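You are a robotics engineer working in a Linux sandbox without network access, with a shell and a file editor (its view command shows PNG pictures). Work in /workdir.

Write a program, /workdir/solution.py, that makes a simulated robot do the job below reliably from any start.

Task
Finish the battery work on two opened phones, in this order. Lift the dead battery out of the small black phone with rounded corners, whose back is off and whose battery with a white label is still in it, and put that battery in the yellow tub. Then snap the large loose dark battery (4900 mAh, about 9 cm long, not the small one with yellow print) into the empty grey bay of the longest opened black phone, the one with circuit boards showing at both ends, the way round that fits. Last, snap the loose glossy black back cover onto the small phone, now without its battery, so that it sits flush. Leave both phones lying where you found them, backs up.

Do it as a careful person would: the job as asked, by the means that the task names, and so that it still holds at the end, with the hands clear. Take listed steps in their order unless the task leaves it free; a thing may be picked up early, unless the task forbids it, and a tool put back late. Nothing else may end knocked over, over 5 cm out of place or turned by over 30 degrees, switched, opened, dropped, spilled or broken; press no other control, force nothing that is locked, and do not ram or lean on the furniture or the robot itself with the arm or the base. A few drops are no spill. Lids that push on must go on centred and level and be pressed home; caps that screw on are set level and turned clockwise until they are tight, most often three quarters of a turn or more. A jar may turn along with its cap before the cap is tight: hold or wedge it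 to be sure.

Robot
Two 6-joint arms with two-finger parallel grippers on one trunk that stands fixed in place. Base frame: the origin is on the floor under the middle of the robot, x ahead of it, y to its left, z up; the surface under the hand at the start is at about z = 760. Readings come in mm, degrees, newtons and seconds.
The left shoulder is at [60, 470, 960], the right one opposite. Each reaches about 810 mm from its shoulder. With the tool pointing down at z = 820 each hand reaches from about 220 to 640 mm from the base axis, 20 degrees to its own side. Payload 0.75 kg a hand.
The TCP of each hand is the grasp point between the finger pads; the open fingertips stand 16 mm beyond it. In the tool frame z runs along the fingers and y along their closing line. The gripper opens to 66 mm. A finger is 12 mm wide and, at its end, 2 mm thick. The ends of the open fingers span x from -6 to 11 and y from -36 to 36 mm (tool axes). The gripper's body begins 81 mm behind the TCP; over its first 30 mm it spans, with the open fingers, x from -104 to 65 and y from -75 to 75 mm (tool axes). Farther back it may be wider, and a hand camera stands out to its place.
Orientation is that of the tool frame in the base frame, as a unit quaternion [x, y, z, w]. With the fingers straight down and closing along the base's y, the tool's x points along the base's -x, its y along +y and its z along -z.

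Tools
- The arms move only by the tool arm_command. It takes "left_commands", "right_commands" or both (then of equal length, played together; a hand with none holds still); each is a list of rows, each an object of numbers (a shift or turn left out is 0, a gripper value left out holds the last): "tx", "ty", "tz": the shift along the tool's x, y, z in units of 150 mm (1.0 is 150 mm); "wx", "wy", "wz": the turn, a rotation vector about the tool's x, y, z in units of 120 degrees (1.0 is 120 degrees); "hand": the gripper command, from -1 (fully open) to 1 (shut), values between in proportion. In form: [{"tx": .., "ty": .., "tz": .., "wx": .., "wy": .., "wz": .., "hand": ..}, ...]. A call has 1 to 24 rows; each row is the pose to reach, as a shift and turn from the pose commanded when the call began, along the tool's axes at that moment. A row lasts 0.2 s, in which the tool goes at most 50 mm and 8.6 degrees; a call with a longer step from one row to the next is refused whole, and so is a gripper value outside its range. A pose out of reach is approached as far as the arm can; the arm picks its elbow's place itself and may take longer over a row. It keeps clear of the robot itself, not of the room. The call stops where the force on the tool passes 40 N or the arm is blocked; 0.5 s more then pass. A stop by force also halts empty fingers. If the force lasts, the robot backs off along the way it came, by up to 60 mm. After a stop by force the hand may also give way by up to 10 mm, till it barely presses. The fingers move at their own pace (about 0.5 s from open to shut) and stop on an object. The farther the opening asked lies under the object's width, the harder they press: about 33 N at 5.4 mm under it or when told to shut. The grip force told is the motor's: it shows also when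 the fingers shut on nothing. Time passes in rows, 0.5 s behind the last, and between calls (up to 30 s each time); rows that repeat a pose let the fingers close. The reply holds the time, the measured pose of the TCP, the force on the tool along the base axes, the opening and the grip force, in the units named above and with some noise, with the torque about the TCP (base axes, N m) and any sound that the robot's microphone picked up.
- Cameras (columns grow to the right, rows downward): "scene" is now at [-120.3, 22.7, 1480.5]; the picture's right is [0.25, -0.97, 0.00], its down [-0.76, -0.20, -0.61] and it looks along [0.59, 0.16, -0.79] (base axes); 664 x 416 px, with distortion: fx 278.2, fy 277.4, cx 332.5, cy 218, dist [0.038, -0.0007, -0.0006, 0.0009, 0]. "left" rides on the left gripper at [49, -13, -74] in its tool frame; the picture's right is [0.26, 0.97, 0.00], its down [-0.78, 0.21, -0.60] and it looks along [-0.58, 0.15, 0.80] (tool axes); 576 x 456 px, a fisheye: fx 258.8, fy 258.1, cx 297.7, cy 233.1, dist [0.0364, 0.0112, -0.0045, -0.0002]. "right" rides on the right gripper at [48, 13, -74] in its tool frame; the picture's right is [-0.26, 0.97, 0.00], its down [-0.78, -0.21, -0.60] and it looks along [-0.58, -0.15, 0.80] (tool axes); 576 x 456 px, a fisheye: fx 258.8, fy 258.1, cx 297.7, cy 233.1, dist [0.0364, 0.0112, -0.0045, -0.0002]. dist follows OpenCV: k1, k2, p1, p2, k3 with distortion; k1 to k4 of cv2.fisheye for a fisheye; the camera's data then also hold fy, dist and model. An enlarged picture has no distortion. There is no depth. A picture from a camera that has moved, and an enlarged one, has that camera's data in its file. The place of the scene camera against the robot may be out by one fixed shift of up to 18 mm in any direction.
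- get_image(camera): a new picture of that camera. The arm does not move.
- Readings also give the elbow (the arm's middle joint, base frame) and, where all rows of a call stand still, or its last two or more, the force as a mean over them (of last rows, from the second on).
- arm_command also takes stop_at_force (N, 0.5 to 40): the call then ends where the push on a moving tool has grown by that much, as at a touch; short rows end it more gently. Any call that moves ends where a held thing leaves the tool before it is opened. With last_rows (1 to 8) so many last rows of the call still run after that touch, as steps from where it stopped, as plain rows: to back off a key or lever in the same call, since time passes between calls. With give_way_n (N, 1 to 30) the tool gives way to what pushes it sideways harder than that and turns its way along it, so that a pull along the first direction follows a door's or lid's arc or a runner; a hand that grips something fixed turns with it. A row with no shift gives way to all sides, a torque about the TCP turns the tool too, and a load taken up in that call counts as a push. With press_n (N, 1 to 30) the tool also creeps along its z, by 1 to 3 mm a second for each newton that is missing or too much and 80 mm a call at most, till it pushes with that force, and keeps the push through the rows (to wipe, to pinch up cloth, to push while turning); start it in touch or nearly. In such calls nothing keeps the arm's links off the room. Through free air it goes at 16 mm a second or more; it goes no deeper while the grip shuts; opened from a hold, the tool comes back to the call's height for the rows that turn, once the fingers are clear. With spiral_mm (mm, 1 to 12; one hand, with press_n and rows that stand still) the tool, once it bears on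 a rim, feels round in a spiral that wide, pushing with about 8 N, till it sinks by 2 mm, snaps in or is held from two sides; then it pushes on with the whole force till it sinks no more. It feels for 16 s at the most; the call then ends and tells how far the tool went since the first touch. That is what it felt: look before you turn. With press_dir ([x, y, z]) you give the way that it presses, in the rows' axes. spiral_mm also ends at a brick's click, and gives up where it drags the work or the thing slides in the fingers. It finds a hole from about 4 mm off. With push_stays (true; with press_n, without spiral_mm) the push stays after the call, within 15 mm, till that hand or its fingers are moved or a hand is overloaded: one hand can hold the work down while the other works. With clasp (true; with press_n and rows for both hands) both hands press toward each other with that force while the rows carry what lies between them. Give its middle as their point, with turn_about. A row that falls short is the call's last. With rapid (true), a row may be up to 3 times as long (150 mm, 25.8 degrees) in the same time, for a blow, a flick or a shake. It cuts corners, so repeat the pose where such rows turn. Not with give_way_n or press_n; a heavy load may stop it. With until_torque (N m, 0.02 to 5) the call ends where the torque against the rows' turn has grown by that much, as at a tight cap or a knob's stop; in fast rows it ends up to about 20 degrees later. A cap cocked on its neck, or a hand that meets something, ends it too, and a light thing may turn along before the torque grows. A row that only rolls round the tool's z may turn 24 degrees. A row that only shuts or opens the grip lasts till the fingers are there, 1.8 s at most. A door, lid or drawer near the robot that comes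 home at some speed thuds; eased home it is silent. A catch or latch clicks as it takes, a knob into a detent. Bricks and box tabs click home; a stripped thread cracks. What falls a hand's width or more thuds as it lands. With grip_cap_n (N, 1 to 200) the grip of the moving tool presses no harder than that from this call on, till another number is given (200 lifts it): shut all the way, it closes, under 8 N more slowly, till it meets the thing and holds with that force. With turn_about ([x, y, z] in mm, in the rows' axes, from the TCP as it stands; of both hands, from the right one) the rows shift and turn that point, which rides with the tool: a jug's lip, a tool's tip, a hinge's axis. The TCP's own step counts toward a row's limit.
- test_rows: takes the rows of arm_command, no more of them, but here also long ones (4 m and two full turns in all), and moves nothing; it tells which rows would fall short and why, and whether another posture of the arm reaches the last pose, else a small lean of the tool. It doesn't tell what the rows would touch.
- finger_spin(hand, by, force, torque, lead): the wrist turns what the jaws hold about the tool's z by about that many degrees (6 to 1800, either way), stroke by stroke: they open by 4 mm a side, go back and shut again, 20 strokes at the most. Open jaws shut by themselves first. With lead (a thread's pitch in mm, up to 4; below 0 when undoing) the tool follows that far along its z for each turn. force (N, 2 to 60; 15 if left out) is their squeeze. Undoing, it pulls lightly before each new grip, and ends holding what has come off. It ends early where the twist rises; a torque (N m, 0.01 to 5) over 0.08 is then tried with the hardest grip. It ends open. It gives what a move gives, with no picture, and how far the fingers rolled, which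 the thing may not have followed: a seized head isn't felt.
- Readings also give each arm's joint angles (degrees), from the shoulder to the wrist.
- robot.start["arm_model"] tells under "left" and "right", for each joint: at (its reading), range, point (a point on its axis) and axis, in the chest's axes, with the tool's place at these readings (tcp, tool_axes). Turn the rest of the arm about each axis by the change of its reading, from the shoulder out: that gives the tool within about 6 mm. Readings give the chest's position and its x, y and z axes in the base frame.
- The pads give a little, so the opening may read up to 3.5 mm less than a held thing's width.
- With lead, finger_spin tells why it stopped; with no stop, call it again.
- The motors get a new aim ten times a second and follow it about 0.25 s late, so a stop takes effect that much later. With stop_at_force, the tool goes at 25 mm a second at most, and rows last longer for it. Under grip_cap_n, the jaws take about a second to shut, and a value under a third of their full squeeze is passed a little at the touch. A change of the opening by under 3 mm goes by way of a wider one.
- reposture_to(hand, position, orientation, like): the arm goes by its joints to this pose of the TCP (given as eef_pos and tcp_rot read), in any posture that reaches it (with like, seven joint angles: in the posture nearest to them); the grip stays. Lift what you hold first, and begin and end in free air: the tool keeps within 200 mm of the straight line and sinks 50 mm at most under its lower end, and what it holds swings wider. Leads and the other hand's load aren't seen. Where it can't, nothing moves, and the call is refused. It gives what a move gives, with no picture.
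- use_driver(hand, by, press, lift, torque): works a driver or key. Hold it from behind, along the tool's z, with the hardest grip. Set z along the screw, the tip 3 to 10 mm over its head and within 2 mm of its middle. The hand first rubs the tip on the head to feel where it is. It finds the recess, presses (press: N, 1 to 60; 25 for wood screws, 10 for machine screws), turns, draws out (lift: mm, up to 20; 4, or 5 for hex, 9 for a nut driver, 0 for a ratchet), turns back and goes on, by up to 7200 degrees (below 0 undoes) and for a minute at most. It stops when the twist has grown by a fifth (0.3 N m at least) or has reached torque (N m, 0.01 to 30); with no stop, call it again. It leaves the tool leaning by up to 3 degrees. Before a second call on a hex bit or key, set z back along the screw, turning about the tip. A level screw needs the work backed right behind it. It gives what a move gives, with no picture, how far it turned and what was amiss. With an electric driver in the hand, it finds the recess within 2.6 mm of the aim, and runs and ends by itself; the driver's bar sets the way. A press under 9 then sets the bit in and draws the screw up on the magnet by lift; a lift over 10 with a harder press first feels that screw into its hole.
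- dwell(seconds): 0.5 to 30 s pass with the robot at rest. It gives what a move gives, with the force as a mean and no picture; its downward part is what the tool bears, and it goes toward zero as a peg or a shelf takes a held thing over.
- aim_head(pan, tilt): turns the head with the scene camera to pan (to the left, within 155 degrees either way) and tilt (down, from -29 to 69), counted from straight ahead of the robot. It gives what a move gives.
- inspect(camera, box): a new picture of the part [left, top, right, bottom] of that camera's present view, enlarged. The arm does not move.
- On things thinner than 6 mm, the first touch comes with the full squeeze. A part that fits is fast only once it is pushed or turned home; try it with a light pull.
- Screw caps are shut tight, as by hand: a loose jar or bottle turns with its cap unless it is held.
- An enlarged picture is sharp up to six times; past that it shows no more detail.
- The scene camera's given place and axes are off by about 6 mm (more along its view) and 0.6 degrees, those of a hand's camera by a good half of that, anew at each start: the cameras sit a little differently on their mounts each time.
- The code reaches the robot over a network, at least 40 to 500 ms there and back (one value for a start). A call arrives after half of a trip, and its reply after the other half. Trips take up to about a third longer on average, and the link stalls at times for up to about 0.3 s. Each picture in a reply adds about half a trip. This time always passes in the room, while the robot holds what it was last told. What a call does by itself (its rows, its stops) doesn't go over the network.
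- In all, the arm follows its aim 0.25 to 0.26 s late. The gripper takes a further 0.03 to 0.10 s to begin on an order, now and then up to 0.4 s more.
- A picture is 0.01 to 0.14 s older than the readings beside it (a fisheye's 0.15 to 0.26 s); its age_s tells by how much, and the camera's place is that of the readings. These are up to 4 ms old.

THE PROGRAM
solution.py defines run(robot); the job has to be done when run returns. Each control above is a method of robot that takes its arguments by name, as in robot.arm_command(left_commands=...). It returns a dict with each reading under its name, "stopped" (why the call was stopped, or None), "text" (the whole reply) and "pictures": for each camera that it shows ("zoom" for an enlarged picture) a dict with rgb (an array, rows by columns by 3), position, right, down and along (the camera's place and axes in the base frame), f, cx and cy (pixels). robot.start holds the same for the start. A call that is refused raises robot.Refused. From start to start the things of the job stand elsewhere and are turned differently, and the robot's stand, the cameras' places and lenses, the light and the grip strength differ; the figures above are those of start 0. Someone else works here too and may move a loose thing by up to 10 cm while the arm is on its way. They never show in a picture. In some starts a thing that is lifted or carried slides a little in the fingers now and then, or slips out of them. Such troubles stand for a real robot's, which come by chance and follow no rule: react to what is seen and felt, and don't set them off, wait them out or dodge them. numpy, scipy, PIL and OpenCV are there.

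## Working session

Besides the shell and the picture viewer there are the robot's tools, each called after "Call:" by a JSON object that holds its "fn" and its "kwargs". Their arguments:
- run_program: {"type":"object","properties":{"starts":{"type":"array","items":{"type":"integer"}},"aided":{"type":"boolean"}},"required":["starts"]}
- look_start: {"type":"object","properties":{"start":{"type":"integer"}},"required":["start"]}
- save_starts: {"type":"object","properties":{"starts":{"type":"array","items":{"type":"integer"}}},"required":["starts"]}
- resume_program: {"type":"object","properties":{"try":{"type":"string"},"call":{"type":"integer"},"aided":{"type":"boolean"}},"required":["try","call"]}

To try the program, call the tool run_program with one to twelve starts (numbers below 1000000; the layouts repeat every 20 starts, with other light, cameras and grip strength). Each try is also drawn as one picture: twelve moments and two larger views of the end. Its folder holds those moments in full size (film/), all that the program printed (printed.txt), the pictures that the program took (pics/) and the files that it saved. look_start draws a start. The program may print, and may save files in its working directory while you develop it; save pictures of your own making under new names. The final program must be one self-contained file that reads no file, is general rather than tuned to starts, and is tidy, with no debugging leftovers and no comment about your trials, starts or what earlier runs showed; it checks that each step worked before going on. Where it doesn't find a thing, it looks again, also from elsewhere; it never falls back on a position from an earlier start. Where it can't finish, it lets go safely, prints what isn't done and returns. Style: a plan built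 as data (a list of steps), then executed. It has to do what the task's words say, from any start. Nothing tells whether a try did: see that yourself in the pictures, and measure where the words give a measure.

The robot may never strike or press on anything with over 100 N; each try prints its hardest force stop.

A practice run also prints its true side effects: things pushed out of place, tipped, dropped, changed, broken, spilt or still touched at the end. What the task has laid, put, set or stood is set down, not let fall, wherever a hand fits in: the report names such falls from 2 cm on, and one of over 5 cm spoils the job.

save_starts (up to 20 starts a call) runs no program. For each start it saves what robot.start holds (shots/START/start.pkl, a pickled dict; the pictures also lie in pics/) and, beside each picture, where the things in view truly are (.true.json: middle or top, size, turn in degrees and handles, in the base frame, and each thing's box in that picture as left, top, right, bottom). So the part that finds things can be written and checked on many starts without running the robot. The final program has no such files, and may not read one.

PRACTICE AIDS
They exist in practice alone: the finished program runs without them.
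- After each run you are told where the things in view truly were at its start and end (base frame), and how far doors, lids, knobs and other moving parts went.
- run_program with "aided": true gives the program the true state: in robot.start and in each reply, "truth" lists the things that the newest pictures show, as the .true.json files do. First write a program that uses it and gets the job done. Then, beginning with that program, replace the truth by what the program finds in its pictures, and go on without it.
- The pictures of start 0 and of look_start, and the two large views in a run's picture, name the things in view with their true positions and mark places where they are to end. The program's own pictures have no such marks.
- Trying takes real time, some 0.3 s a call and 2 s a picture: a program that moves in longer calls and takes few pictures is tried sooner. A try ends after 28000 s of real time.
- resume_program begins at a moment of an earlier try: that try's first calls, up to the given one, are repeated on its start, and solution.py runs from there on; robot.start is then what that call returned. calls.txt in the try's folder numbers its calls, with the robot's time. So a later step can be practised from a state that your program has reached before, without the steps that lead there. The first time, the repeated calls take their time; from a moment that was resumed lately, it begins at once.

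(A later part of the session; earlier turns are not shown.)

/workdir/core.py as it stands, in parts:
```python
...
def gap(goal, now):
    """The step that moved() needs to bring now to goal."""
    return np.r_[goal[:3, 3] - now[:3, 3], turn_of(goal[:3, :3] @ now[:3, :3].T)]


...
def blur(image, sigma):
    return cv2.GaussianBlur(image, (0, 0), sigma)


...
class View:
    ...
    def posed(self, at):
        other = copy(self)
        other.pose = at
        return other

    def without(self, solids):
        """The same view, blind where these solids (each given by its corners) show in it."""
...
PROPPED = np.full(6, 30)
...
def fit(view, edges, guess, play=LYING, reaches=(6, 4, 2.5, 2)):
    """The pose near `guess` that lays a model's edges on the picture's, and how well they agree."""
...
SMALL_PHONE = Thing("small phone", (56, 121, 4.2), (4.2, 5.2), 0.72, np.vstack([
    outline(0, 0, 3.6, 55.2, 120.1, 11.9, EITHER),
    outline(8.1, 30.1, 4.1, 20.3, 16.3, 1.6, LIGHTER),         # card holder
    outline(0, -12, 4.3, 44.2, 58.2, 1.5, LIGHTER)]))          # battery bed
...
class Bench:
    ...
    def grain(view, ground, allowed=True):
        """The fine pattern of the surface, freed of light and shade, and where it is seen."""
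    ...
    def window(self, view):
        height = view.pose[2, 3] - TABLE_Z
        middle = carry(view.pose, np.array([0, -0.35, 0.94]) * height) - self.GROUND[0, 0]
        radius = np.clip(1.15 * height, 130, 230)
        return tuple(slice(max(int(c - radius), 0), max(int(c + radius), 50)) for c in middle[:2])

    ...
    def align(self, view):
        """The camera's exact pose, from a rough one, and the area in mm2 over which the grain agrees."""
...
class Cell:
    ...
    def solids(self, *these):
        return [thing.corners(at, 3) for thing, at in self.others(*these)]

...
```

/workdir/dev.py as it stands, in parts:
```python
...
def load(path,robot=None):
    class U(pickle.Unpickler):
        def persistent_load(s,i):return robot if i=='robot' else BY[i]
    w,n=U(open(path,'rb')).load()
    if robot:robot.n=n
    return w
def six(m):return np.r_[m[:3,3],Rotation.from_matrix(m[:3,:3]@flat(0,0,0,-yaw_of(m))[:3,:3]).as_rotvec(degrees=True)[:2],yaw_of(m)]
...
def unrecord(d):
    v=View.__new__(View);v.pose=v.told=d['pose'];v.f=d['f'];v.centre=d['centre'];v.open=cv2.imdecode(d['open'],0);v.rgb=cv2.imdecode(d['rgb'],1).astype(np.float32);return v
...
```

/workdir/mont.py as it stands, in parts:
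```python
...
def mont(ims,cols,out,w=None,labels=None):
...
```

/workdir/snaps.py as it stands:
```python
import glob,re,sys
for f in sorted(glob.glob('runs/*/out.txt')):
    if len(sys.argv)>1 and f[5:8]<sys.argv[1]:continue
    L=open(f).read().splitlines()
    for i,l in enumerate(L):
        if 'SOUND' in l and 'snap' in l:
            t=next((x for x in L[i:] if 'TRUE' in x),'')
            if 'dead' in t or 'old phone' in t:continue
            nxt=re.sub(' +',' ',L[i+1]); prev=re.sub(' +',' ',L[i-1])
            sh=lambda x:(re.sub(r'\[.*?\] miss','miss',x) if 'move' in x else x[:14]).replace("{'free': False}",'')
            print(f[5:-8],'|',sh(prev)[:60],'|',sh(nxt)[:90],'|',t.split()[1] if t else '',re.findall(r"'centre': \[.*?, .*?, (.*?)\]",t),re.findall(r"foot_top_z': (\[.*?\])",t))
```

```bash
cd /workdir; python3 rep.py 043; python3 snaps.py 036
```

```text
043_start1 DONE | 24'pop' | DONE | STOP62 | Trouble: stopped in row 5 (right hand): the held thing left the tool; the commanded pose is now the measured o | NF S large 0.47/0.79 | MOVED H large [-13.1, 9.9, 6.9, -1.0] 0.93 | 117'snap' | DONE | 160'snap' | DONE | END calls 166 cpu 31.859428616
043_start11 DONE | 27'pop' | STOP34 | Trouble: stopped in row 5 (left hand): the held thing left the tool; the commanded pose is now the measured on | MOVED S dead [2.2, -5.1, 2.0, 3.6] 0.62 | DONE | 88'snap' | DONE | 125'snap' | DONE | END calls 129 cpu 24.878877946
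043_start12 DONE | 26'pop' | DONE | 76'snap' | DONE | 120'snap' | DONE | END calls 126 cpu 21.016945104
043_start13 DONE | 23'pop' | DONE | 73'snap' | DONE | NF H small 0.56/0.49 | Trouble: the small phone does not show where it was | set_down | 148'snap' | DONE | END calls 154 cpu 23.252325349
043_start15 DONE | 26'pop' | DONE | 87'snap' | DONE | 127'snap' | DONE | END calls 133 cpu 22.359655596
043_start16 DONE | 25'pop' | DONE | STOP54 | Trouble: stopped in row 8 (right hand): the held thing left the tool; the commanded pose is now the measured o | 99'snap' | DONE | 143'snap' | DONE | END calls 149 cpu 24.05376893
036_start0 |  75 t137.5 move right miss [ 0.5 0.9 3. 0.3 -0.3 0.1] F [-7. |  76 bear 6 [ 4 | large ['765.0'] ['[763.0, 767.0]']
036_start0 |  108 nudge mis |  109 t196.8 move left miss [ 0.9 -0.2 1.5 -0.1 -0.2 0.1] F [-2.3, 1.8, 1.4] w 55.8  | back ['767.0'] ['[764.0, 770.0]']
036_start1 |  116 t222.3 move right miss [ 0.5 0.5 -0. 0.1 -0.1 0.3] F [2 |  117 t224.4 move right miss [ 1. 0.6 1. 0.2 -0.2 0.1] F [0.3, 2.0, -1.5] w 0.0  | large ['765.0'] ['[763.0, 767.0]']
036_start1 |  170 t317.3 move left miss [-0.7 0.4 0.7 -0.1 0. 0. ] F [-3. |  171 t319.5 move left miss [ 0.5 -1.1 2.5 -0.4 -0.1 -0.1] F [-1.6, -0.1, -0.1] w 0.0  | back ['768.0'] ['[765.0, 771.0]']
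036_start2 |  72 t113.4 move right miss [-0.7 0.1 1.3 -0.1 -0.1 0. ] F [0 |  73 bear 6 [ 3 | large ['765.0'] ['[763.0, 767.0]']
036_start2 |  106 t165.6 move left miss [ 1.3 -0.7 3.1 -0.2 -0.3 -0.1] F  |  107 t167.5 move left miss [ 1.1 -0.7 2.4 -0.4 -0.4 0.1] F [-1.9, 0.3, 1.2] w 56.0  | back ['767.0'] ['[764.0, 770.0]']
036_start3 |  121 t183.7 move right miss [ 0.5 1. 0.9 0.1 -0.1 0. ] F [-0 |  122 t185.6 move right miss [-0.4 0.2 1.7 0.1 0. -0.1] F [-7.8, -6.4, -1.1] w 0.0  | large ['765.0'] ['[763.0, 767.0]']
036_start3 |  165 t248.8 move left miss [-0.7 -0.1 -0.4 0.2 0.2 0. ] F [- |  166 t250.6 move left miss [-0.3 0.2 2. -0. -0. -0. ] F [-11.0, 9.4, -1.4] w 0.0  | back ['768.0'] ['[765.0, 771.0]']
036_start4 |  72 t107.7 move right miss [ 0.5 0.4 0.3 0.2 -0. 0. ] F [-0. |  73 t109.5 move right miss [ 0.4 0.3 1.3 0.1 -0.1 -0.1] F [0.8, -0.3, -0.7] w 0.0  | large ['765.0'] ['[763.0, 767.0]']
036_start4 |  114 t169.0 move left miss [-0.1 0.6 0.8 0. 0.1 -0.2] F [-7. |  115 t171.0 move left miss [-0. 0.2 2.5 -0. 0. -0.1] F [-5.7, 5.3, -0.4] w 0.0  | back ['768.0'] ['[765.0, 771.0]']
036_start5 |  251 t418.4 move right miss [ 0.2 0.5 -0.9 -0.1 0.1 -0.1] F  |  252 t420.3 move right miss [ 0.4 0.3 1.1 0.1 -0.3 -0. ] F [1.8, 0.5, -3.4] w 0.0  | large ['765.0'] ['[763.0, 767.0]']
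037_start4 |  118 bear 6 [4 |  119 bear 14 [ | back ['767.0'] ['[764.0, 770.0]']
039_start4 | 5.0 [413.86 13 | 6.0 [413.41 13 | back ['767.0'] ['[764.0, 770.0]']
040_start10 |  78 t148.8 move right miss [ 0.2 -0.1 1.6 0.2 -0.2 -0. ] F [ |  79 bear 9 [ 4 | large ['765.0'] ['[763.0, 767.0]']
040_start10 |  127 bear 9 [4 |  128 bear 16 [ | back ['768.0'] ['[765.0, 771.0]']
040_start14 |  69 t136.0 move right miss [-0.1 0.2 0.9 0. 0. -0. ] F [-8.1 |  70 t139.4 move right miss [ 0.5 0.6 1.3 0.3 -0.2 -0. ] F [-6.3, -3.9, -2.4] w 0.0 {'free' | large ['765.0'] ['[763.0, 767.0]']
040_start14 |  112 t218.1 move left miss [ 0.4 -1.5 2.3 -0.3 -0.2 -0. ] F  |  113 bear 9 [4 | back ['767.0'] ['[764.0, 770.0]']
040_start25 |  77 t143.4 move right miss [ 1.1 1.1 0.4 -0. -0.2 0.1] F [-1 |  78 t146.7 move right miss [ 0.5 0.5 0.9 0. -0.1 -0.1] F [-5.1, -2.3, -2.7] w 0.0 {'free': | large ['765.0'] ['[763.0, 767.0]']
040_start25 |  117 t215.5 move left miss [ 0.5 -1. 2.4 -0.1 -0.1 0. ] F [1 |  118 bear 9 [4 | back ['767.0'] ['[764.0, 770.0]']
040_start6 |  76 t143.1 move right miss [-1.2 -0.2 -0.6 -0.1 0.1 -0. ] F  |  77 t146.2 move right miss [ 0.6 -0.2 1.1 0. -0.1 0.1] F [5.7, 3.0, 1.0] w 0.0 {'free': Fa | large ['765.0'] ['[763.0, 767.0]']
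040_start6 |  116 t214.5 move left miss [ 1. 0. 2.1 -0.2 -0.3 -0.1] F [-7 |  117 bear 9 [4 | back ['767.0'] ['[764.0, 770.0]']
040_start8 |  101 t168.8 move right miss [ 0.3 -0.1 0.6 -0.1 0.1 -0.1] F  |  102 t172.2 move right miss [ 0.8 0.7 0.7 0.1 -0.1 -0.1] F [-4.4, -4.1, 4.0] w 0.0 {'free' | large ['765.0'] ['[763.0, 767.0]']
040_start8 |  139 t237.5 move left miss [ 0.3 -0.8 1.3 -0.2 -0.2 -0.2] F  |  140 t240.7 move left miss [ 0.6 0.1 3.2 -0.1 0. 0.2] F [-10.3, 10.6, -0.7] w 0.0 {'free': | back ['768.0'] ['[765.0, 771.0]']
043_start1 |  115 t226.5 move right miss [-0.3 -0.3 -0.4 -0.1 -0. -0.1] F |  118 bear 30 [ | large ['765.0'] ['[763.0, 767.0]']
043_start1 |  159 t307.9 move left miss [-0.2 -0.3 -0.8 -0.1 -0. 0. ] F [ |  161 bear 30 [ | back ['768.0'] ['[765.0, 772.0]']
043_start11 |  85 t153.9 move right miss [-0.4 -0.3 0.6 -0. 0.1 0.2] F [1. |  89 bear 30 [  | large ['765.0'] ['[763.0, 767.0]']
043_start11 |  release at [  |  125 grip left | back ['768.0'] ['[765.0, 771.0]']
043_start12 |  74 t132.8 move right miss [-0.5 -1.2 0.2 -0.1 0.1 -0.1] F [ |  77 bear 30 [  | large ['765.0'] ['[763.0, 767.0]']
043_start12 |  117 t203.4 move left miss [-0.5 -0.3 1.6 0. 0.1 0. ] F [-6. |  121 bear 30 [ | back ['767.0'] ['[764.0, 770.0]']
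043_start13 |  72 t136.0 move right miss [-0.6 -0.9 -0.8 -0.2 0.2 -0.2] F  |  74 bear 30 [  | large ['765.0'] ['[763.0, 767.0]']
043_start13 |  145 t264.6 move left miss [ 1. -0.8 1.6 -0.2 -0.1 0. ] F [- |  149 bear 30 [ | back ['767.0'] ['[764.0, 770.0]']
043_start15 |  86 t157.2 move right miss [ 1.7 0.3 2.4 0.1 -0.3 -0.3] F [1 |  87 t159.2 move right miss [-0.1 1.3 1.6 0.2 -0.1 0.1] F [3.1, 2.4, 0.7] w 0.0  | large ['765.0'] ['[763.0, 767.0]']
043_start15 |  126 t223.6 move left miss [ 0.6 -0.7 1.7 -0.2 -0.2 0.1] F [ |  127 t226.9 move left miss [-0.4 0.7 1.5 0.1 0.1 0.2] F [-13.1, 13.6, -0.2] w 0.0 {'free': | back ['768.0'] ['[765.0, 771.0]']
043_start16 |  97 t164.2 move right miss [ 0.9 0.5 0.5 0.1 -0.2 -0.1] F [- |  100 bear 30 [ | large ['765.0'] ['[763.0, 767.0]']
043_start16 |  140 t230.8 move left miss [-1.3 -0.2 -0.7 0. 0.2 -0.1] F [1 |  144 bear 30 [ | back ['767.0'] ['[764.0, 770.0]']
```

```bash
cd /workdir; for s in 1 11 15; do echo == $s; awk '/>> lay_on_seat/{n=NR} {a[NR]=$0} END{for(i=n;i<=NR;i++)print a[i]}' runs/043_start$s/out.txt | tr -s ' ' | cut -c1-190 | grep -v ' look ' | tail -32; done
```

```text
== 1
 locate H small phone ok [402.9 105. 760. 0. -0. -90.2] d [-0.2 -0. -0. 0. ] scores [0.96] seen 0.48 cpu 0.1
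 146 t284.7 move left [403.3 104.7 781.7 -0.2 -0.4 0. ] miss [-0.7 2. -0.9 0.3 0.1 -0.1] F [-7.0, 8.3, -1.7] w 56.0 
 hold back cover [ -0.36 0.28 -0.56 0.29 0.34 -90.21] score 0.84
 locate H small phone NOT FOUND [402.9 105. 760. 0. 0. -90.2] d [-0. -0. 0. 0.] scores [0.0] seen 0.00 cpu 0.1
 148 t287.7 move left [403.2 104.7 771.8 -0.3 -0.3 0. ] miss [ 0.8 0.2 -0.7 -0.1 0. 0.1] F [4.1, -3.2, -0.2] w 56.0 
 149 nudge miss [ 0. -0.7 -0.5 -0.2 0.1 -0.4] F [-1.1, 0.5, -1.2]
 150 nudge miss [ 0.8 -0.3 -0.6 -0.1 -0. 0.2] F [2.5, -1.2, -1.5]
 151 nudge miss [-0.3 -0.1 -0.2 0.1 0.1 -0.3] F [-8.6, 9.4, -1.0]
 152 t295.9 move left [403.2 104.7 764.3 -0.3 -0.3 0. ] miss [ 0. -0.8 2.1 -0.1 0. -0. ] F [-7.3, 7.7, -0.6] w 56.0 {'free': False, 'pace': 1.2}
 hold back cover [ -0.37 0.31 -0.54 0.37 0.36 -90.17] score 0.92
 locate H small phone NOT FOUND [402.9 105. 760. 0. 0. -90.2] d [-0. -0. 0. 0.] scores [0.0] seen 0.00 cpu 0.1
 release at [ 0.54 0.22 1.4 -0.01 0.28 0.09]
 154 grip left 63.0 62.8
 155 t300.2 move left [404.6 104. 788.2 -0. -0.7 0.2] miss [ 0.1 -0.7 -2.2 0.2 0.1 0.1] F [3.2, -3.0, -1.9] w 62.8 
 TRUE back cover {'centre': [410.0, 98.0, 768.0], 'yaw': -91.0, 'tilt': 0, 'foot_top_z': [765.0, 771.0]}
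 TRUE small phone {'centre': [410.0, 99.0, 762.0], 'yaw': -90.0, 'tilt': 0, 'foot_top_z': [760.0, 764.0]}
 locate H back cover ok [403.3 104.5 765.2 0. -0. -90. ] d [ 0.4 -0.5 1. 0.1] scores [0.94] seen 1.00 cpu 0.1
 157 grip left 0 0.0
 158 t304.7 move left [403.3 104.5 779.2 -0.1 -0.5 0.1] miss [-0.8 -0.7 0.4 0. 0. 0. ] F [-3.9, 5.2, -2.2] w 0.0 
 159 t307.9 move left [403.3 104.5 772.7 -0.1 -0.5 0.1] miss [-0.2 -0.3 -0.8 -0.1 -0. 0. ] F [9.6, -11.0, 0.4] w 0.0 {'free': False, 'pace': 1.2}
 SOUND 160 heard: snap 'snap'
 161 bear 30 [403.79 102.78 772.35 -0.44 -0.7 0.34] F [9.0, -9.1, -1.0]
 162 t313.8 move left [403.3 104.5 797.2 -0.1 -0.5 0.1] miss [-0.6 -0.4 -0.1 0.1 -0. -0.1] F [2.8, -2.4, -0.1] w 0.0 
 163 grip left 66 65.5
 locate H small phone NOT FOUND [402.9 105. 760. 0. 0. -90.2] d [-0. -0. 0. 0.] scores [0.0] seen 0.00 cpu 0.1
 locate H back cover ok [403.6 104.1 765.2 0. -0. -89.6] d [ 0.3 -0.3 -0. 0.5] scores [0.95] seen 1.00 cpu 0.1
 TRUE back cover {'centre': [411.0, 98.0, 768.0], 'yaw': -90.0, 'tilt': 0, 'foot_top_z': [765.0, 772.0]}
 TRUE small phone {'centre': [410.0, 99.0, 762.0], 'yaw': -90.0, 'tilt': 0, 'foot_top_z': [760.0, 764.0]}
 165 t319.0 move left [403.3 103. 855. -0.3 -0.6 -0. ] miss [ 0.8 -1.1 -2.3 0. 0.1 0.1] F [8.2, -10.0, -0.4] w 65.5 
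 166 t323.6 move left [ 330. 390. 1040. 0. -21. 0.] miss [ 0. -0.7 7.3 -1. -1.3 -0.3] F [0.5, 0.7, 3.5] w 65.5 
Done: snap the back cover onto the small phone
END calls 166 cpu 31.859428616
== 11
>> lay_on_seat call 112
 hold back cover [ 0.36 0.15 -1.45 -0.01 -0.91 -89.54] score 0.80
 114 t206.0 move left [403.9 179.4 790.7 0. 0.9 -0.4] miss [-3. -2.7 -2.2 -0.4 0.7 0.2] F [-3.1, 3.0, -0.5] w 55.8 
 hold back cover [ -0.09 0.26 -0.38 0.03 0.24 -89.56] score 0.77
 locate H small phone ok [404.2 109.7 760. 0. -0. -89.8] d [-0.1 0.1 -0. 0.1] scores [0.99] seen 0.45 cpu 0.1
 116 t209.9 move left [404.3 109.4 781.6 -0. -0.2 -0.3] miss [ 0.6 0. 0.8 -0. -0.1 -0.3] F [-8.4, 8.3, -1.1] w 55.8 
 hold back cover [ -0.07 0.27 -0.41 0.04 0.21 -89.54] score 0.85
 locate H small phone NOT FOUND [404.2 109.7 760. 0. 0. -89.8] d [-0. -0. 0. 0.] scores [0.0] seen 0.00 cpu 0.1
 118 t212.7 move left [404.3 109.4 771.6 -0. -0.2 -0.3] miss [-0.6 1.2 -1.5 0.3 0.4 0.2] F [-2.8, 3.5, -1.4] w 55.8 
 119 nudge miss [ 0.1 0.6 -0.4 0.2 0.3 0.2] F [7.9, -7.4, -1.4]
 120 t217.4 move left [404.3 109.4 764.1 -0. -0.2 -0.3] miss [ 1.1 -0.8 2.2 -0.2 -0.1 -0.1] F [8.4, -9.5, 0.5] w 55.8 {'free': False, 'pace': 1.2}
 hold back cover [ -0.07 0.32 -0.44 0.1 0.16 -89.56] score 0.89
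 locate H small phone NOT FOUND [404.2 109.7 760. 0. 0. -89.8] d [-0. -0. 0. 0.] scores [0.0] seen 0.00 cpu 0.1
 122 t219.9 move left [403.9 109.7 771.6 -0.1 -0.2 -0.3] miss [ 0. -0. -1.9 0.1 0.1 0. ] F [4.8, -5.9, -3.9] w 55.8 
 123 t222.9 move left [403.9 109.7 764.1 -0.1 -0.2 -0.3] miss [ 0.7 -0.6 1.6 -0.1 -0.1 0. ] F [6.5, -7.7, 0.2] w 55.8 {'free': False, 'pace': 1.2}
 hold back cover [ -0.07 0.33 -0.44 0.13 0.17 -89.56] score 0.88
 locate H small phone NOT FOUND [404.2 109.7 760. 0. 0. -89.8] d [-0. -0. 0. 0.] scores [0.0] seen 0.00 cpu 0.1
 release at [ 0.19 0.43 1.25 0.13 -0.04 -0.04]
 SOUND 125 heard: snap 'snap'
 125 grip left 62.8 63.0
 126 t227.0 move left [405.2 109.4 788. -0. -0.5 -0.3] miss [ 0.8 -0.2 -0.9 0.1 -0.1 0.1] F [9.8, -10.5, -1.7] w 63.0 
 TRUE back cover {'centre': [410.0, 100.0, 768.0], 'yaw': -91.0, 'tilt': 0, 'foot_top_z': [765.0, 771.0]}
 TRUE small phone {'centre': [410.0, 100.0, 762.0], 'yaw': -90.0, 'tilt': 0, 'foot_top_z': [760.0, 764.0]}
 locate H back cover ok [404.4 109.8 765.2 0. -0. -89.9] d [ 0.3 0.1 1. -0. ] scores [0.91] seen 1.00 cpu 0.1
 TRUE back cover {'centre': [410.0, 100.0, 768.0], 'yaw': -91.0, 'tilt': 0, 'foot_top_z': [765.0, 771.0]}
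 TRUE small phone {'centre': [410.0, 100.0, 762.0], 'yaw': -90.0, 'tilt': 0, 'foot_top_z': [760.0, 764.0]}
 128 t230.3 move left [405.7 109.4 855. -0. -0.5 -0.2] miss [ 0.3 0.3 -1.8 0.1 -0. 0. ] F [11.5, -12.4, 0.8] w 63.0 
 129 t234.7 move left [ 330. 390. 1040. 0. -21. 0.] miss [ 0.3 3.1 2.5 -1.3 -0.7 0.1] F [0.1, 0.4, 2.8] w 63.0 
Done: snap the back cover onto the small phone
END calls 129 cpu 24.878877946
== 15
 114 t205.2 move left [407.5 163. 789.5 -0.1 0. -0.3] miss [-2.6 0.6 -3.2 0.2 0.6 -0.1] F [-10.2, 8.5, -2.0] w 55.9 
 hold back cover [ -0.79 0.34 -0.44 0.1 -0.08 -89.83] score 0.79
 locate H small phone ok [406.7 93.5 760. 0. -0. -90.1] d [-0. 0.2 -0. 0.1] scores [0.99] seen 0.44 cpu 0.1
 116 t208.4 move left [407.5 93.2 781.6 -0.1 0.1 -0.3] miss [-0.4 -0.7 -1.7 0. -0.1 -0.1] F [4.0, -6.2, 0.3] w 55.9 
 hold back cover [ -0.78 0.28 -0.41 0.1 -0. -89.77] score 0.84
 locate H small phone NOT FOUND [406.7 93.5 760. 0. 0. -90.1] d [-0. -0. 0. 0.] scores [0.0] seen 0.00 cpu 0.1
 118 t210.9 move left [407.5 93.2 771.6 -0.1 0. -0.4] miss [ 1.1 -0.6 -0.3 -0. -0. 0.2] F [-2.2, 3.2, -1.1] w 55.9 
 119 nudge miss [ 0.2 0.4 -1.4 0.1 0.1 0.2] F [2.7, -3.7, -0.5]
 120 t215.6 move left [407.5 93.2 764.1 -0.1 0. -0.4] miss [-0.5 0.7 2. -0. -0. 0.1] F [-7.9, 7.0, 0.7] w 55.9 {'free': False, 'pace': 1.2}
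 hold back cover [ -0.77 0.3 -0.43 0.17 -0.02 -89.75] score 0.88
 locate H small phone NOT FOUND [406.7 93.5 760. 0. 0. -90.1] d [-0. -0. 0. 0.] scores [0.0] seen 0.00 cpu 0.1
 release at [-0.76 -0.57 1.36 0.04 0.06 0.17]
 122 grip left 62.9 62.9
 123 t219.6 move left [407.1 93.9 788.3 -0.1 0. -0.2] miss [-0.8 1.2 -1.7 0.3 0.3 -0. ] F [3.0, -3.6, -1.4] w 62.9 
 TRUE back cover {'centre': [408.0, 97.0, 768.0], 'yaw': -90.0, 'tilt': 0, 'foot_top_z': [765.0, 771.0]}
 TRUE small phone {'centre': [408.0, 97.0, 762.0], 'yaw': -90.0, 'tilt': 0, 'foot_top_z': [760.0, 764.0]}
 locate H back cover ok [406.3 94.3 765.2 0. -0. -89.9] d [-0.4 0.8 1. 0.2] scores [0.92] seen 1.00 cpu 0.1
 125 grip left 0 0.0
 126 t223.6 move left [406.3 94.3 779.2 0.2 0.3 -0.3] miss [ 0.6 -0.7 1.7 -0.2 -0.2 0.1] F [5.7, -6.9, -0.9] w 0.0 
 SOUND 127 heard: snap 'snap'
 127 t226.9 move left [406.3 94.3 772.7 0.2 0.3 -0.3] miss [-0.4 0.7 1.5 0.1 0.1 0.2] F [-13.1, 13.6, -0.2] w 0.0 {'free': False, 'pace': 1.2}
 128 bear 30 [406.73 95.19 774.78 0.32 0.43 -0.1 ] F [-7.5, 6.5, -1.0]
 129 t230.0 move left [406.3 94.3 797.2 0.2 0.3 -0.3] miss [ 0.9 0.6 -1.9 0.2 0.1 -0. ] F [4.3, -4.5, -1.2] w 0.0 
 130 grip left 66 66.0
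 locate H small phone NOT FOUND [406.7 93.5 760. 0. 0. -90.1] d [-0. -0. 0. 0.] scores [0.0] seen 0.00 cpu 0.1
 locate H back cover ok [406.6 94.1 765.2 0. -0. -89.9] d [ 0.3 -0.2 -0. 0. ] scores [0.92] seen 1.00 cpu 0.1
 TRUE back cover {'centre': [408.0, 97.0, 768.0], 'yaw': -90.0, 'tilt': 0, 'foot_top_z': [765.0, 771.0]}
 TRUE small phone {'centre': [408.0, 97.0, 762.0], 'yaw': -90.0, 'tilt': 0, 'foot_top_z': [760.0, 764.0]}
 132 t234.8 move left [407.6 94.8 855. 0.3 0.3 -0.6] miss [ 0.5 -0.6 -3.1 0.4 0.3 0.1] F [4.2, -4.1, -1.0] w 66.0 
 133 t239.3 move left [ 330. 390. 1040. 0. -21. 0.] miss [-1. 0.2 7.9 -0.7 -1.2 0.1] F [-1.9, 2.4, 1.6] w 66.0 
Done: snap the back cover onto the small phone
END calls 133 cpu 22.359655596
```

```bash
cd /workdir; for r in 037_start4 038_start4 039_start4 041_start8; do echo == $r; cat runs/$r/out.txt | tr -s ' ' | cut -c1-200 | grep -v ' look \|locate' | head -34; done; for s in 12 13 16; do echo == $s; tail -16 runs/043_start$s/out.txt | tr -s ' ' | cut -c1-170| grep -v ' look ' | head -6; grep 'release at' runs/043_start$s/out.txt | tail -1; done
```

```text
== 037_start4
>> lay_on_seat call 97
 hold back cover [ -0.68 0.16 -0.41 0.02 0.44 -89.85] score 0.75
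 99 t148.6 move left [438.4 181.4 788.6 -0. -0.4 -2.8] miss [-1.1 -0.6 -2.5 0.1 0.5 -0.4] F [5.4, -3.7, -1.2] w 55.9 
 hold back cover [ -0.61 0.28 -2.79 -0.08 0.09 -89.77] score 0.80
 101 t151.3 move left [413.3 137.9 783. 0.1 -0.1 -2.9] miss [-0.8 0.7 -0.7 0.2 -0. 0.5] F [3.4, -0.4, -0.2] w 55.9 
 hold back cover [ -0.53 0.23 -2.92 -0.13 0.02 -89.53] score 0.79
 103 t153.4 move left [413.3 137.9 773.1 0.1 -0. -3.2] miss [-0.2 -0. 0.5 -0.1 -0. -0. ] F [-8.8, 7.5, -1.6] w 55.9 
 104 t155.2 move left [413.3 137.9 765.6 0.1 -0. -3.2] miss [ 1.5 -1.4 3.4 -0.4 -0.5 -0.1] F [-5.9, 3.9, 1.6] w 55.9 {'free': False}
 105 t157.0 move left [413.3 137.9 765.1 0.1 -0. -3.2] miss [ 1.7 -1.5 4. -0.5 -0.3 0.1] F [5.3, -3.7, 3.1] w 55.9 {'free': False}
 hold back cover [ -0.58 0.24 -2.92 -0.16 0.04 -89.55] score 0.84
 107 t159.1 move left [412.8 138.4 773.1 0.2 -0. -3.2] miss [-0.1 0.1 -1.6 -0.1 0.1 0.1] F [3.8, -2.9, -2.5] w 55.9 
 108 t160.9 move left [412.8 138.4 765.6 0.2 -0. -3.2] miss [ 1.1 -0.4 2.8 -0.3 -0.4 -0.2] F [-0.1, 1.0, 1.8] w 55.9 {'free': False}
 109 t162.8 move left [412.8 138.4 765.1 0.2 -0. -3.2] miss [ 1.1 -0.7 3.4 -0.3 -0.4 -0. ] F [-5.4, 4.9, 0.8] w 55.9 {'free': False}
 hold back cover [ -0.52 0.23 -3.03 -0.19 -0.03 -89.52] score 0.86
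 release at [ 0.42 0.55 1.56 0.48 -0.35 -0.12]
 111 grip left 62.9 62.9
 112 t166.7 move left [413.8 137.3 790.8 -0.2 -0.5 -3.3] miss [ 0.6 -1. -1.4 -0.1 -0. -0.1] F [5.8, -5.6, -1.6] w 62.9 
 TRUE back cover {'centre': [411.0, 153.0, 768.0], 'yaw': -93.0, 'tilt': 0, 'foot_top_z': [765.0, 771.0]}
 TRUE small phone {'centre': [411.0, 153.0, 762.0], 'yaw': -93.0, 'tilt': 0, 'foot_top_z': [760.0, 764.0]}
FREE [413.05 137.8 765.89 -0.55 0.23 -92.73] 0.8874956110011106
 TRUE back cover {'centre': [411.0, 153.0, 768.0], 'yaw': -93.0, 'tilt': 0, 'foot_top_z': [765.0, 771.0]}
 TRUE small phone {'centre': [411.0, 153.0, 762.0], 'yaw': -93.0, 'tilt': 0, 'foot_top_z': [760.0, 764.0]}
 115 grip left 0 0.0
 116 t170.7 move left [413.4 137.8 779.2 -0.2 -0.5 -3.3] miss [ 0.2 -0.3 0.2 -0.1 -0. 0. ] F [2.9, -1.3, -0.8] w 0.0 
 117 t172.5 move left [413.4 137.8 769.7 -0.2 -0.5 -3.3] miss [ 0.6 -0.9 2.6 -0.3 -0.3 0. ] F [-4.3, 4.0, 0.5] w 0.0 {'free': False}
 118 bear 6 [414.02 136.85 772.15 -0.64 -0.88 -3.23] F [4.1, -2.9, 1.3]
 SOUND 119 heard: snap 'snap'
 119 bear 14 [413.93 137.47 771.05 -0.55 -0.92 -3.18] F [-1.6, 1.3, -0.8]
 120 t178.7 move left [413.4 137.8 797.2 -0.2 -0.5 -3.3] miss [ 0.3 -0. 0.2 -0.1 -0.3 -0.2] F [3.9, -2.5, -1.5] w 0.0 
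 121 grip left 66 65.9
True
FREE [413.18 137.84 764.72 -0.6 0.23 -92.68] 0.8802372291893237
 TRUE back cover {'centre': [411.0, 153.0, 767.0], 'yaw': -93.0, 'tilt': 0, 'foot_top_z': [764.0, 770.0]}
 TRUE small phone {'centre': [411.0, 153.0, 762.0], 'yaw': -93.0, 'tilt': 0, 'foot_top_z': [760.0, 764.0]}
== 038_start4
FREE [412.78 139.46 764.97 -0.34 -0.52 -92.88] 0.879832398092318
 TRUE back cover {'centre': [411.0, 154.0, 768.0], 'yaw': -93.0, 'tilt': 0, 'foot_top_z': [765.0, 771.0]}
 TRUE small phone {'centre': [411.0, 154.0, 762.0], 'yaw': -93.0, 'tilt': 0, 'foot_top_z': [760.0, 764.0]}
 99 grip left 0 0.0
 100 t180.3 move left [413.1 138.8 785.2 -0.2 -0.1 -3.3] miss [-0.8 0.8 -0.2 -0.1 0. 0. ] F [-3.5, 2.8, -2.6] w 0.0 
 101 t182.1 move left [413.1 138.8 779.2 -0.2 -0.1 -3.3] miss [-0. 0.3 0.1 0.1 -0. 0. ] F [2.7, -1.8, 0.1] w 0.0 
 102 t183.9 move left [413.1 138.8 769.7 -0.2 -0.1 -3.3] miss [ 0.4 -0.2 2.4 -0.2 -0.2 -0.1] F [-1.9, 2.3, 0.3] w 0.0 {'free': False}
 103 bear 14 [413.55 138.7 772.06 -0.46 -0.35 -3.34] F [7.5, -6.8, 2.5]
 104 t188.1 move left [413.1 138.8 797.2 -0.2 -0.1 -3.3] miss [-0.7 0.4 -0.9 -0. 0.1 0.1] F [2.6, -2.4, -2.4] w 0.0 
 105 grip left 66 65.5
FREE [413.01 139.25 765.01 -0.31 -0.48 -92.92] 0.886144500425842
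 TRUE back cover {'centre': [411.0, 154.0, 768.0], 'yaw': -93.0, 'tilt': 0, 'foot_top_z': [765.0, 771.0]}
 TRUE small phone {'centre': [411.0, 154.0, 762.0], 'yaw': -93.0, 'tilt': 0, 'foot_top_z': [760.0, 764.0]}
 107 grip left 0 0.0
 108 t193.1 move left [413.1 138.8 785.2 -0.2 -0. -3.1] miss [-0.9 0.8 -0.6 0.1 0.1 -0.1] F [-6.5, 4.9, -2.6] w 0.0 
 109 t194.8 move left [413.1 138.8 779.2 -0.2 -0. -3.1] miss [ 1.1 -0.3 0. 0.1 0. 0.2] F [6.1, -5.7, -2.0] w 0.0 
 110 nudge miss [ 0.6 -0.2 0.1 0.1 0.1 0.2] F [-3.8, 2.3, -2.1]
 111 t198.1 move left [413.1 138.8 769.7 -0.2 -0. -3.1] miss [ 1. -0.6 2.6 -0.1 -0.1 -0. ] F [7.4, -6.7, 3.2] w 0.0 {'free': False}
 112 bear 24 [413.44 138.64 772.33 -0.22 0.09 -3.26] F [-3.4, 1.7, -1.0]
 113 t202.3 move left [413.1 138.8 797.2 -0.2 -0. -3.1] miss [ 0.7 -0.5 -0.6 -0.1 0.1 -0.1] F [6.3, -5.8, -3.0] w 0.0 
 114 grip left 66 65.9
FREE [413.05 139.34 764.96 -0.37 -0.53 -93.04] 0.8498388752386415
 TRUE back cover {'centre': [411.0, 154.0, 768.0], 'yaw': -93.0, 'tilt': 0, 'foot_top_z': [765.0, 771.0]}
 TRUE small phone {'centre': [411.0, 154.0, 762.0], 'yaw': -93.0, 'tilt': 0, 'foot_top_z': [760.0, 764.0]}
END calls 115 cpu 0.887047966
== 039_start4
 113 t167.5 move left [413.1 138.8 811.2 -0.7 -0. -3.8] miss [-1.1 0.3 -1.5 0. 0.3 -0.2] F [4.0, -4.1, -2.0] w 62.9 
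 114 t169.5 move left [413.1 138.8 797.2 -0.7 -0. -3.8] miss [-0.8 0.7 0. 0.1 0.1 -0.2] F [-7.3, 4.6, -3.2] w 62.9 
FREE [412.32 139.41 765.67 -0. 0. -92.85] 0.8764654728582916
 TRUE back cover {'centre': [410.0, 154.0, 768.0], 'yaw': -93.0, 'tilt': 0, 'foot_top_z': [765.0, 771.0]}
 116 grip left 0 0.0
 117 t173.1 move left [413.1 138.8 779.2 -0.7 -0. -3.8] miss [-1.1 0.5 0.7 -0.1 -0. -0.2] F [-5.3, 3.2, -2.5] w 0.0 
 118 nudge miss [-0.3 0.1 0.9 -0.2 -0.2 0.1] F [8.9, -7.7, -2.3]
CP 118
 119 t176.3 move left [413.1 138.8 771.7 -0.7 -0. -3.8] miss [ 0.7 -0.3 0.7 -0.1 0.1 0. ] F [8.2, -6.7, 0.8] w 0.0 {'free': False}
0.0 [413.78 138.47 772.44]
1.0 [413.86 138.49 772.34]
2.0 [413.78 138.57 772.34]
3.0 [413.76 138.59 772.34]
4.0 [413.76 138.69 772.24]
5.0 [413.86 138.69 772.14]
 SOUND 126 heard: snap 'snap'
6.0 [413.41 138.98 771.05]
 127 t185.4 move left [413.1 138.8 797.2 -0.7 -0. -3.8] miss [ 0.3 0.7 0. -0.1 0. 0. ] F [4.1, -3.0, -2.4] w 0.0 
 128 grip left 66 65.9
FREE [412.63 139.52 764.42 -0. -0. -92.95] 0.8652966315553782
 TRUE back cover {'centre': [411.0, 154.0, 767.0], 'yaw': -93.0, 'tilt': 0, 'foot_top_z': [764.0, 770.0]}
END calls 129 cpu 0.710635575
== 041_start8
 145 t248.7 move left [404.6 98.2 811.2 -0.2 0. -1. ] miss [-0. 0.9 0.3 -0.2 -0.1 0. ] F [1.7, -3.0, -2.0] w 65.9 
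 146 t250.7 move left [404.6 98.2 797.2 -0.2 0. -1. ] miss [-0.3 1.1 1.7 0. 0. 0.1] F [-3.5, 3.0, -0.5] w 65.9 
FREE [404.35 98.09 765.99 -0.48 0.25 -89.91] 0.9026467820906939
 TRUE back cover {'centre': [410.0, 100.0, 768.0], 'yaw': -90.0, 'tilt': 0, 'foot_top_z': [765.0, 771.0]}
 TRUE small phone {'centre': [409.0, 100.0, 762.0], 'yaw': -90.0, 'tilt': 0, 'foot_top_z': [760.0, 764.0]}
 148 grip left 0 0.0
 149 t254.2 move left [404.6 98.2 779.2 -0.2 0. -1. ] miss [ 2.4 -1.1 3.3 -0.5 -0.4 -0.1] F [-6.2, 5.8, -1.8] w 0.0 
 150 nudge miss [ 1.5 -0.9 3.2 -0.5 -0.1 0. ] F [1.7, -0.2, -0.3]
 151 nudge miss [ 1.2 -1.2 2.6 -0.6 0. -0. ] F [-6.6, 4.2, 0.7]
 152 nudge miss [ 0.5 -0.1 1.2 -0.2 0.2 -0.1] F [4.8, -5.3, 0.0]
FREE [404.23 98.28 766.42 -2.94 0.1 -90.18] 0.876649282961076
 TRUE back cover {'centre': [410.0, 100.0, 768.0], 'yaw': -90.0, 'tilt': 0, 'foot_top_z': [765.0, 771.0]}
 TRUE small phone {'centre': [409.0, 100.0, 762.0], 'yaw': -90.0, 'tilt': 0, 'foot_top_z': [760.0, 764.0]}
 154 t260.3 move left [404.6 98.2 771.7 -0.2 0. -1. ] miss [ 1.7 -0.1 0.3 -0.1 -0.1 -0.1] F [8.2, -6.9, -1.6] w 0.0 {'free': False}
0 [406.12 98.16 771.8 ]
FREE [404.25 98.27 766.31 -2.67 0.12 -90.15] 0.8745168638316164
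 TRUE back cover {'centre': [410.0, 100.0, 768.0], 'yaw': -90.0, 'tilt': 0, 'foot_top_z': [765.0, 771.0]}
 TRUE small phone {'centre': [409.0, 100.0, 762.0], 'yaw': -90.0, 'tilt': 0, 'foot_top_z': [760.0, 764.0]}
5 [406.25 98.15 772.28]
FREE [404.2 98.3 766.17 -2.61 0.24 -90.12] 0.8912615012558927
 TRUE back cover {'centre': [410.0, 100.0, 768.0], 'yaw': -90.0, 'tilt': 0, 'foot_top_z': [765.0, 771.0]}
 TRUE small phone {'centre': [409.0, 100.0, 762.0], 'yaw': -90.0, 'tilt': 0, 'foot_top_z': [760.0, 764.0]}
10 [406.36 98.21 772.09]
FREE [404.25 98.25 766.31 -2.71 0.08 -90.22] 0.857932375169428
 TRUE back cover {'centre': [410.0, 100.0, 768.0], 'yaw': -90.0, 'tilt': 0, 'foot_top_z': [765.0, 771.0]}
 TRUE small phone {'centre': [409.0, 100.0, 762.0], 'yaw': -90.0, 'tilt': 0, 'foot_top_z': [760.0, 764.0]}
20 [406.22 97.99 771.98]
FREE [404.23 98.3 766.16 -2.73 0.14 -90.17] 0.8579552973389181
 TRUE back cover {'centre': [410.0, 100.0, 768.0], 'yaw': -90.0, 'tilt': 0, 'foot_top_z': [765.0, 771.0]}
 TRUE small phone {'centre': [409.0, 100.0, 762.0], 'yaw': -90.0, 'tilt': 0, 'foot_top_z': [760.0, 764.0]}
30 [406.31 98.22 771.79]
FREE [404.16 98.3 766.17 -2.79 0.05 -90.16] 0.8829563158433881
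 TRUE back cover {'centre': [410.0, 100.0, 768.0], 'yaw': -90.0, 'tilt': 0, 'foot_top_z': [765.0, 771.0]}
 TRUE small phone {'centre': [409.0, 100.0, 762.0], 'yaw': -90.0, 'tilt': 0, 'foot_top_z': [760.0, 764.0]}
== 12
 115 grip left 0 0.0
 116 t200.3 move left [460.9 155.7 779.2 -0.6 0. 0.6] miss [ 1.1 0. 1. -0.3 -0.1 0. ] F [2.6, -1.8, 0.2] w 0.0 
 117 t203.4 move left [460.9 155.7 772.7 -0.6 0. 0.6] miss [-0.5 -0.3 1.6 0. 0.1 0. ] F [-6.6, 4.8, -0.7] w 0.0 {'free': False, 'pace': 1.2}
 SOUND 120 heard: snap 'snap'
 121 bear 30 [459.57 156.17 771.05 -0.31 0.27 0.6 ] F [3.3, -3.3, -2.1]
 122 t212.2 move left [460.9 155.7 797.2 -0.6 0. 0.6] miss [ 1.6 -1.1 0.2 -0.1 -0. 0.1] F [3.7, -2.8, -2.3] w 0.0 
  release at [ 0.85  0.56  1.24  0.13 -0.14  0.01]
== 13
 143 grip left 0 0.0
 144 t261.4 move left [409.2 95.7 779.2 -0.7 -0.2 -0.9] miss [ 1.5 -1.5 0.5 -0.1 -0.1 0. ] F [7.8, -8.6, -0.9] w 0.0 
 145 t264.6 move left [409.2 95.7 772.7 -0.7 -0.2 -0.9] miss [ 1. -0.8 1.6 -0.2 -0.1 0. ] F [-4.3, 3.5, -1.2] w 0.0 {'free': False, 'pace': 1.2}
 SOUND 148 heard: snap 'snap'
 149 bear 30 [409.56 95.58 770.91 -0.65 -0.07 -0.85] F [6.7, -5.9, -2.6]
 150 t274.0 move left [409.2 95.7 797.2 -0.7 -0.2 -0.9] miss [-0.1 -0.5 -0.6 0.1 0.1 0.2] F [1.9, -0.3, -2.1] w 0.0 
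  release at [ 0.58  0.65  1.18 -0.02 -0.19 -0.16]
== 16
 138 grip left 0 0.0
 139 t227.7 move left [402.5 93.2 779.2 -0.1 0.5 -0.7] miss [-0.4 0.1 -0.3 -0.1 0.1 0.1] F [5.7, -5.8, -1.8] w 0.0 
 140 t230.8 move left [402.5 93.2 772.7 -0.1 0.5 -0.7] miss [-1.3 -0.2 -0.7 0. 0.2 -0.1] F [1.1, -1.4, -0.3] w 0.0 {'free': False, 'pace': 1.2}
 SOUND 143 heard: snap 'snap'
 144 bear 30 [401.01 93.31 770.75 -0.15 0.87 -0.81] F [3.8, -6.0, 0.6]
 145 t239.2 move left [402.5 93.2 797.2 -0.1 0.5 -0.7] miss [ 1.2 -1.5 2.9 -0.4 -0.2 0.1] F [11.1, -10.1, 0.4] w 0.0 
  release at [-0.51 -0.52  1.79 -0.22  0.02  0.01]
```

```bash
cd /workdir; grep -n -B14 -A3 'Trouble: the small' runs/043_start13/out.txt | tr -s ' ' | cut -c1-190; ls runs/043_start13/ov | tr '\n' ' '
```

```text
150- 98 t177.9 move left [268.3 117.9 784.4 -0.2 0. 90. ] miss [-1.2 1.2 1.1 -0. 0. -0. ] F [4.4, -6.0, -1.9] w 56.0 
151- TRUE back cover {'centre': [267.0, 121.0, 788.0], 'yaw': 0.0, 'tilt': 0, 'foot_top_z': [785.0, 792.0]}
152- TRUE small phone {'centre': [409.0, 100.0, 762.0], 'yaw': -90.0, 'tilt': 0, 'foot_top_z': [760.0, 764.0]}
153->> lay_on_seat call 98
154- hold back cover [ -1.37 0.08 -1.24 -0.01 -0.91 -89.54] score 0.79
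155- 99 look left tip [266.8 119.3 785.4 0. -0.2 89.9] derr [-0.3 0.2 -0.2 0.2 -0.2 -0.1] area 4211 cpu 0.1 
156- 100 t183.4 move left [409.7 166.7 790.4 0. 0.9 -0.6] miss [-2.6 0.5 -2.3 0. 0.5 0.1] F [-0.9, 1.4, -0.2] w 56.0 
157- hold back cover [ -1.96 0.23 -0.1 0.04 0.19 -89.49] score 0.81
158- 101 look left tip [407.6 168.9 787. 0.3 1.5 -0.6] derr [ 0.5 1.6 -1.1 0.3 0. -0.1] area 7016 cpu 0.1 
159- locate H small phone NOT FOUND [408.1 97.4 760. 0. 0. -89.4] d [-0.2 0.6 -0. 0.8] scores [0.56, 0.56, 0.56] seen 0.49 cpu 0.7
160- TRUE back cover {'centre': [406.0, 173.0, 791.0], 'yaw': -90.0, 'tilt': 1, 'foot_top_z': [787.0, 795.0]}
161- TRUE small phone {'centre': [409.0, 100.0, 762.0], 'yaw': -90.0, 'tilt': 0, 'foot_top_z': [760.0, 764.0]}
162- TRUE back cover {'centre': [406.0, 173.0, 791.0], 'yaw': -90.0, 'tilt': 1, 'foot_top_z': [787.0, 795.0]}
163- TRUE small phone {'centre': [409.0, 100.0, 762.0], 'yaw': -90.0, 'tilt': 0, 'foot_top_z': [760.0, 764.0]}
164:Trouble: the small phone does not show where it was
165- 102 grip left 0 56.0
166->> set_down call 102
167- 103 t189.1 move left [270.7 116.7 789.1 -0. -0.2 -0.6] miss [ 1.7 -1.3 0.3 -0.1 -0.2 -0.1] F [5.6, -9.4, -1.4] w 56.0 
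014_pan.jpg 017_dead.jpg 017_small.jpg 019_dead.jpg 019_small.jpg 022_dead.jpg 022_small.jpg 027_hold.jpg 027_yellow.jpg 033_yellow.jpg 042_pan.jpg 045_large.jpg 047_large.jpg 051_large.jpg 054_hold.jpg 056_hold.jpg 056_long.jpg 058_hold.jpg 058_long.jpg 062_hold.jpg 062_long.jpg 066_hold.jpg 066_long.jpg 069_large.jpg 069_long.jpg 077_large.jpg 077_long.jpg 086_pan.jpg 089_back.jpg 091_back.jpg 096_back.jpg 099_hold.jpg 101_hold.jpg 101_small.jpg 115_pan.jpg 118_back.jpg 120_back.jpg 123_back.jpg 126_hold.jpg 128_hold.jpg 128_small.jpg 130_hold.jpg 130_small.jpg 134_hold.jpg 134_small.jpg 139_hold.jpg 139_small.jpg 142_back.jpg 152_back.jpg 152_small.jpg 
```

```bash
cd /workdir; cat mont.py; python3 -c "
import cv2,numpy as np
a=[cv2.imread(f'runs/043_start13/ov/{n}.jpg') for n in ('101_small','128_small')]
cv2.imwrite('v/a.png',np.hstack(a))"; grep -A1 '^ *128 look' runs/043_start13/out.txt | tr -s ' '
```

```text
import sys,cv2,numpy as np
def mont(ims,cols,out,w=None,labels=None):
    if w: ims=[cv2.resize(i,(w,int(i.shape[0]*w/i.shape[1])),interpolation=cv2.INTER_AREA if w<i.shape[1] else cv2.INTER_CUBIC) for i in ims]
    H=max(i.shape[0] for i in ims);W=max(i.shape[1] for i in ims)
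    rows=-(-len(ims)//cols); o=np.zeros((rows*H,cols*W,3),np.uint8)
    for k,i in enumerate(ims):
        if i.ndim==2: i=np.dstack([i]*3)
        o[k//cols*H:k//cols*H+i.shape[0],k%cols*W:k%cols*W+i.shape[1]]=i
        if labels: cv2.putText(o,str(labels[k]),(k%cols*W+3,k//cols*H+14),0,0.45,(0,255,255),1)
    cv2.imwrite(out,o)
if __name__=='__main__':
    out,cols,w=sys.argv[1],int(sys.argv[2]),int(sys.argv[3])
    mont([cv2.imread(f) for f in sys.argv[4:]],cols,out,w or None,[f.split('/')[-1][:-4] for f in sys.argv[4:]])
 128 look left tip [406.7 167.6 786.2 -0. 0.1 -0.6] derr [ 1.8 0.9 -0. 0. -0.3 -0.1] area 6218 cpu 0.1 
 locate H small phone ok [408.3 96.5 760. -0. 0. -90.2] d [ 0. -0.3 0. -0. ] scores [0.95] seen 0.50 cpu 0.1
```

View /workdir/v/a.png

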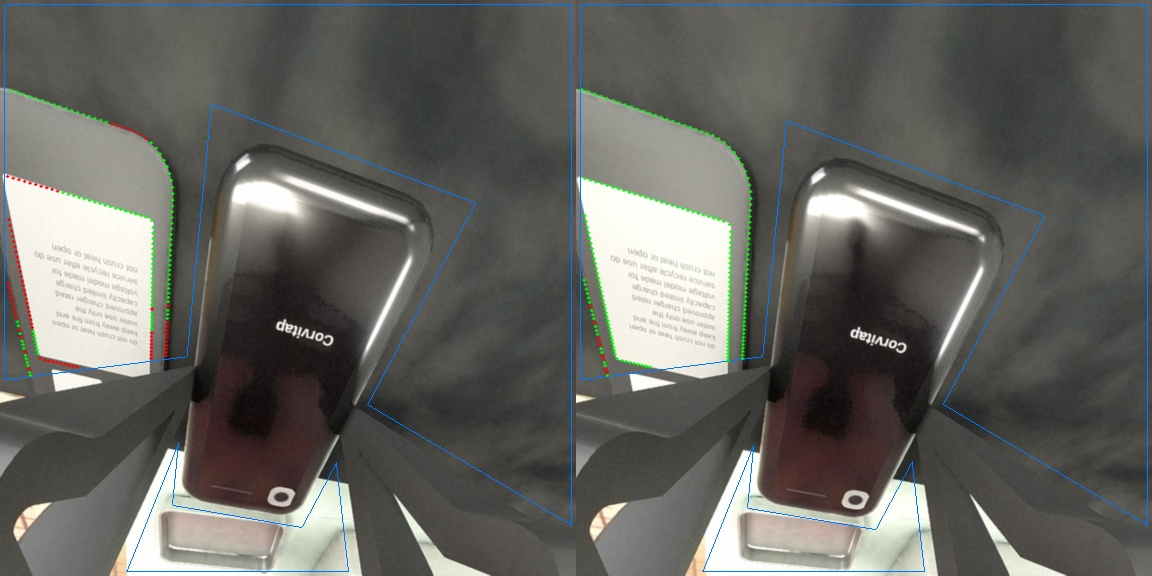

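```bash
cd /workdir; cat > t9.py <<'EOF'
import glob,sys,pickle
from dev import *
from mont import mont
d='runs/043_start13/'
V=pickle.load(open(d+'views.pkl','rb'))
ims=[]
for cp,n in ((98,101),(125,128)):
    cell,arm,job=load(d+f'cp{cp}.pkl')
    v=next(v for v in V if v['n']==n and v['thing']=='small phone');view=unrecord(v)
    at,sc=fit(view,SMALL_PHONE.edges,cell.places[SMALL_PHONE],PROPPED,(8,6,4,3,2,2));print(n,'free fit',six(at),sc)
    vv=view.without(cell.solids());b=cell.bench
    for k in range(4):
        p,a=b.align(vv);print(' again',gap(p,view.pose),a,fit(view.posed(p),SMALL_PHONE.edges,cell.places[SMALL_PHONE])[1])
    w=b.window(view);g,seen=b.grain(vv,b.GROUND[w],b.known[w]);known=b.map[w]
    like=blur(g*known,4)/np.sqrt(blur(g**2,4)*blur(known**2*seen,4)+1e-3)
    ims+=[(128+50*x).clip(0,255).astype(np.uint8) for x in(g,known)]+[((like>.6)*100+(like>.8)*150).astype(np.uint8)]
mont(ims,3,'v/a.png',420)
EOF
ls runs/043_start13/*.pkl; python3 t9.py
```

```text
runs/043_start13/cp108.pkl
runs/043_start13/cp125.pkl
runs/043_start13/cp35.pkl
runs/043_start13/cp53.pkl
runs/043_start13/cp7.pkl
runs/043_start13/cp79.pkl
runs/043_start13/cp98.pkl
runs/043_start13/views.pkl
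101 free fit [408.01  96.49 758.24   0.22   0.32 -90.23] 0.950927933998587
 again [-0.08  0.04  0.03 -0.02 -0.03 -0.01] 7040 0.5942574699238753
 again [-0.08  0.05  0.03 -0.02 -0.03 -0.01] 7042 0.6046240709682432
 again [-0.08  0.05  0.04 -0.02 -0.03 -0.01] 7039 0.6015248831159851
 again [-0.09  0.05  0.04 -0.02 -0.03 -0.01] 7038 0.6015856621644947
128 free fit [408.3   96.4  759.84  -0.33   0.05 -90.14] 0.9534076788605641
 again [-0.15 -0.06 -0.14  0.05 -0.04 -0.04] 6257 0.9533814026718829
 again [-0.15 -0.06 -0.14  0.05 -0.04 -0.04] 6260 0.9533902767617098
 again [-0.15 -0.06 -0.14  0.05 -0.04 -0.04] 6260 0.9533865711260617
 again [-0.15 -0.06 -0.14  0.05 -0.04 -0.04] 6260 0.9533878977900812
```

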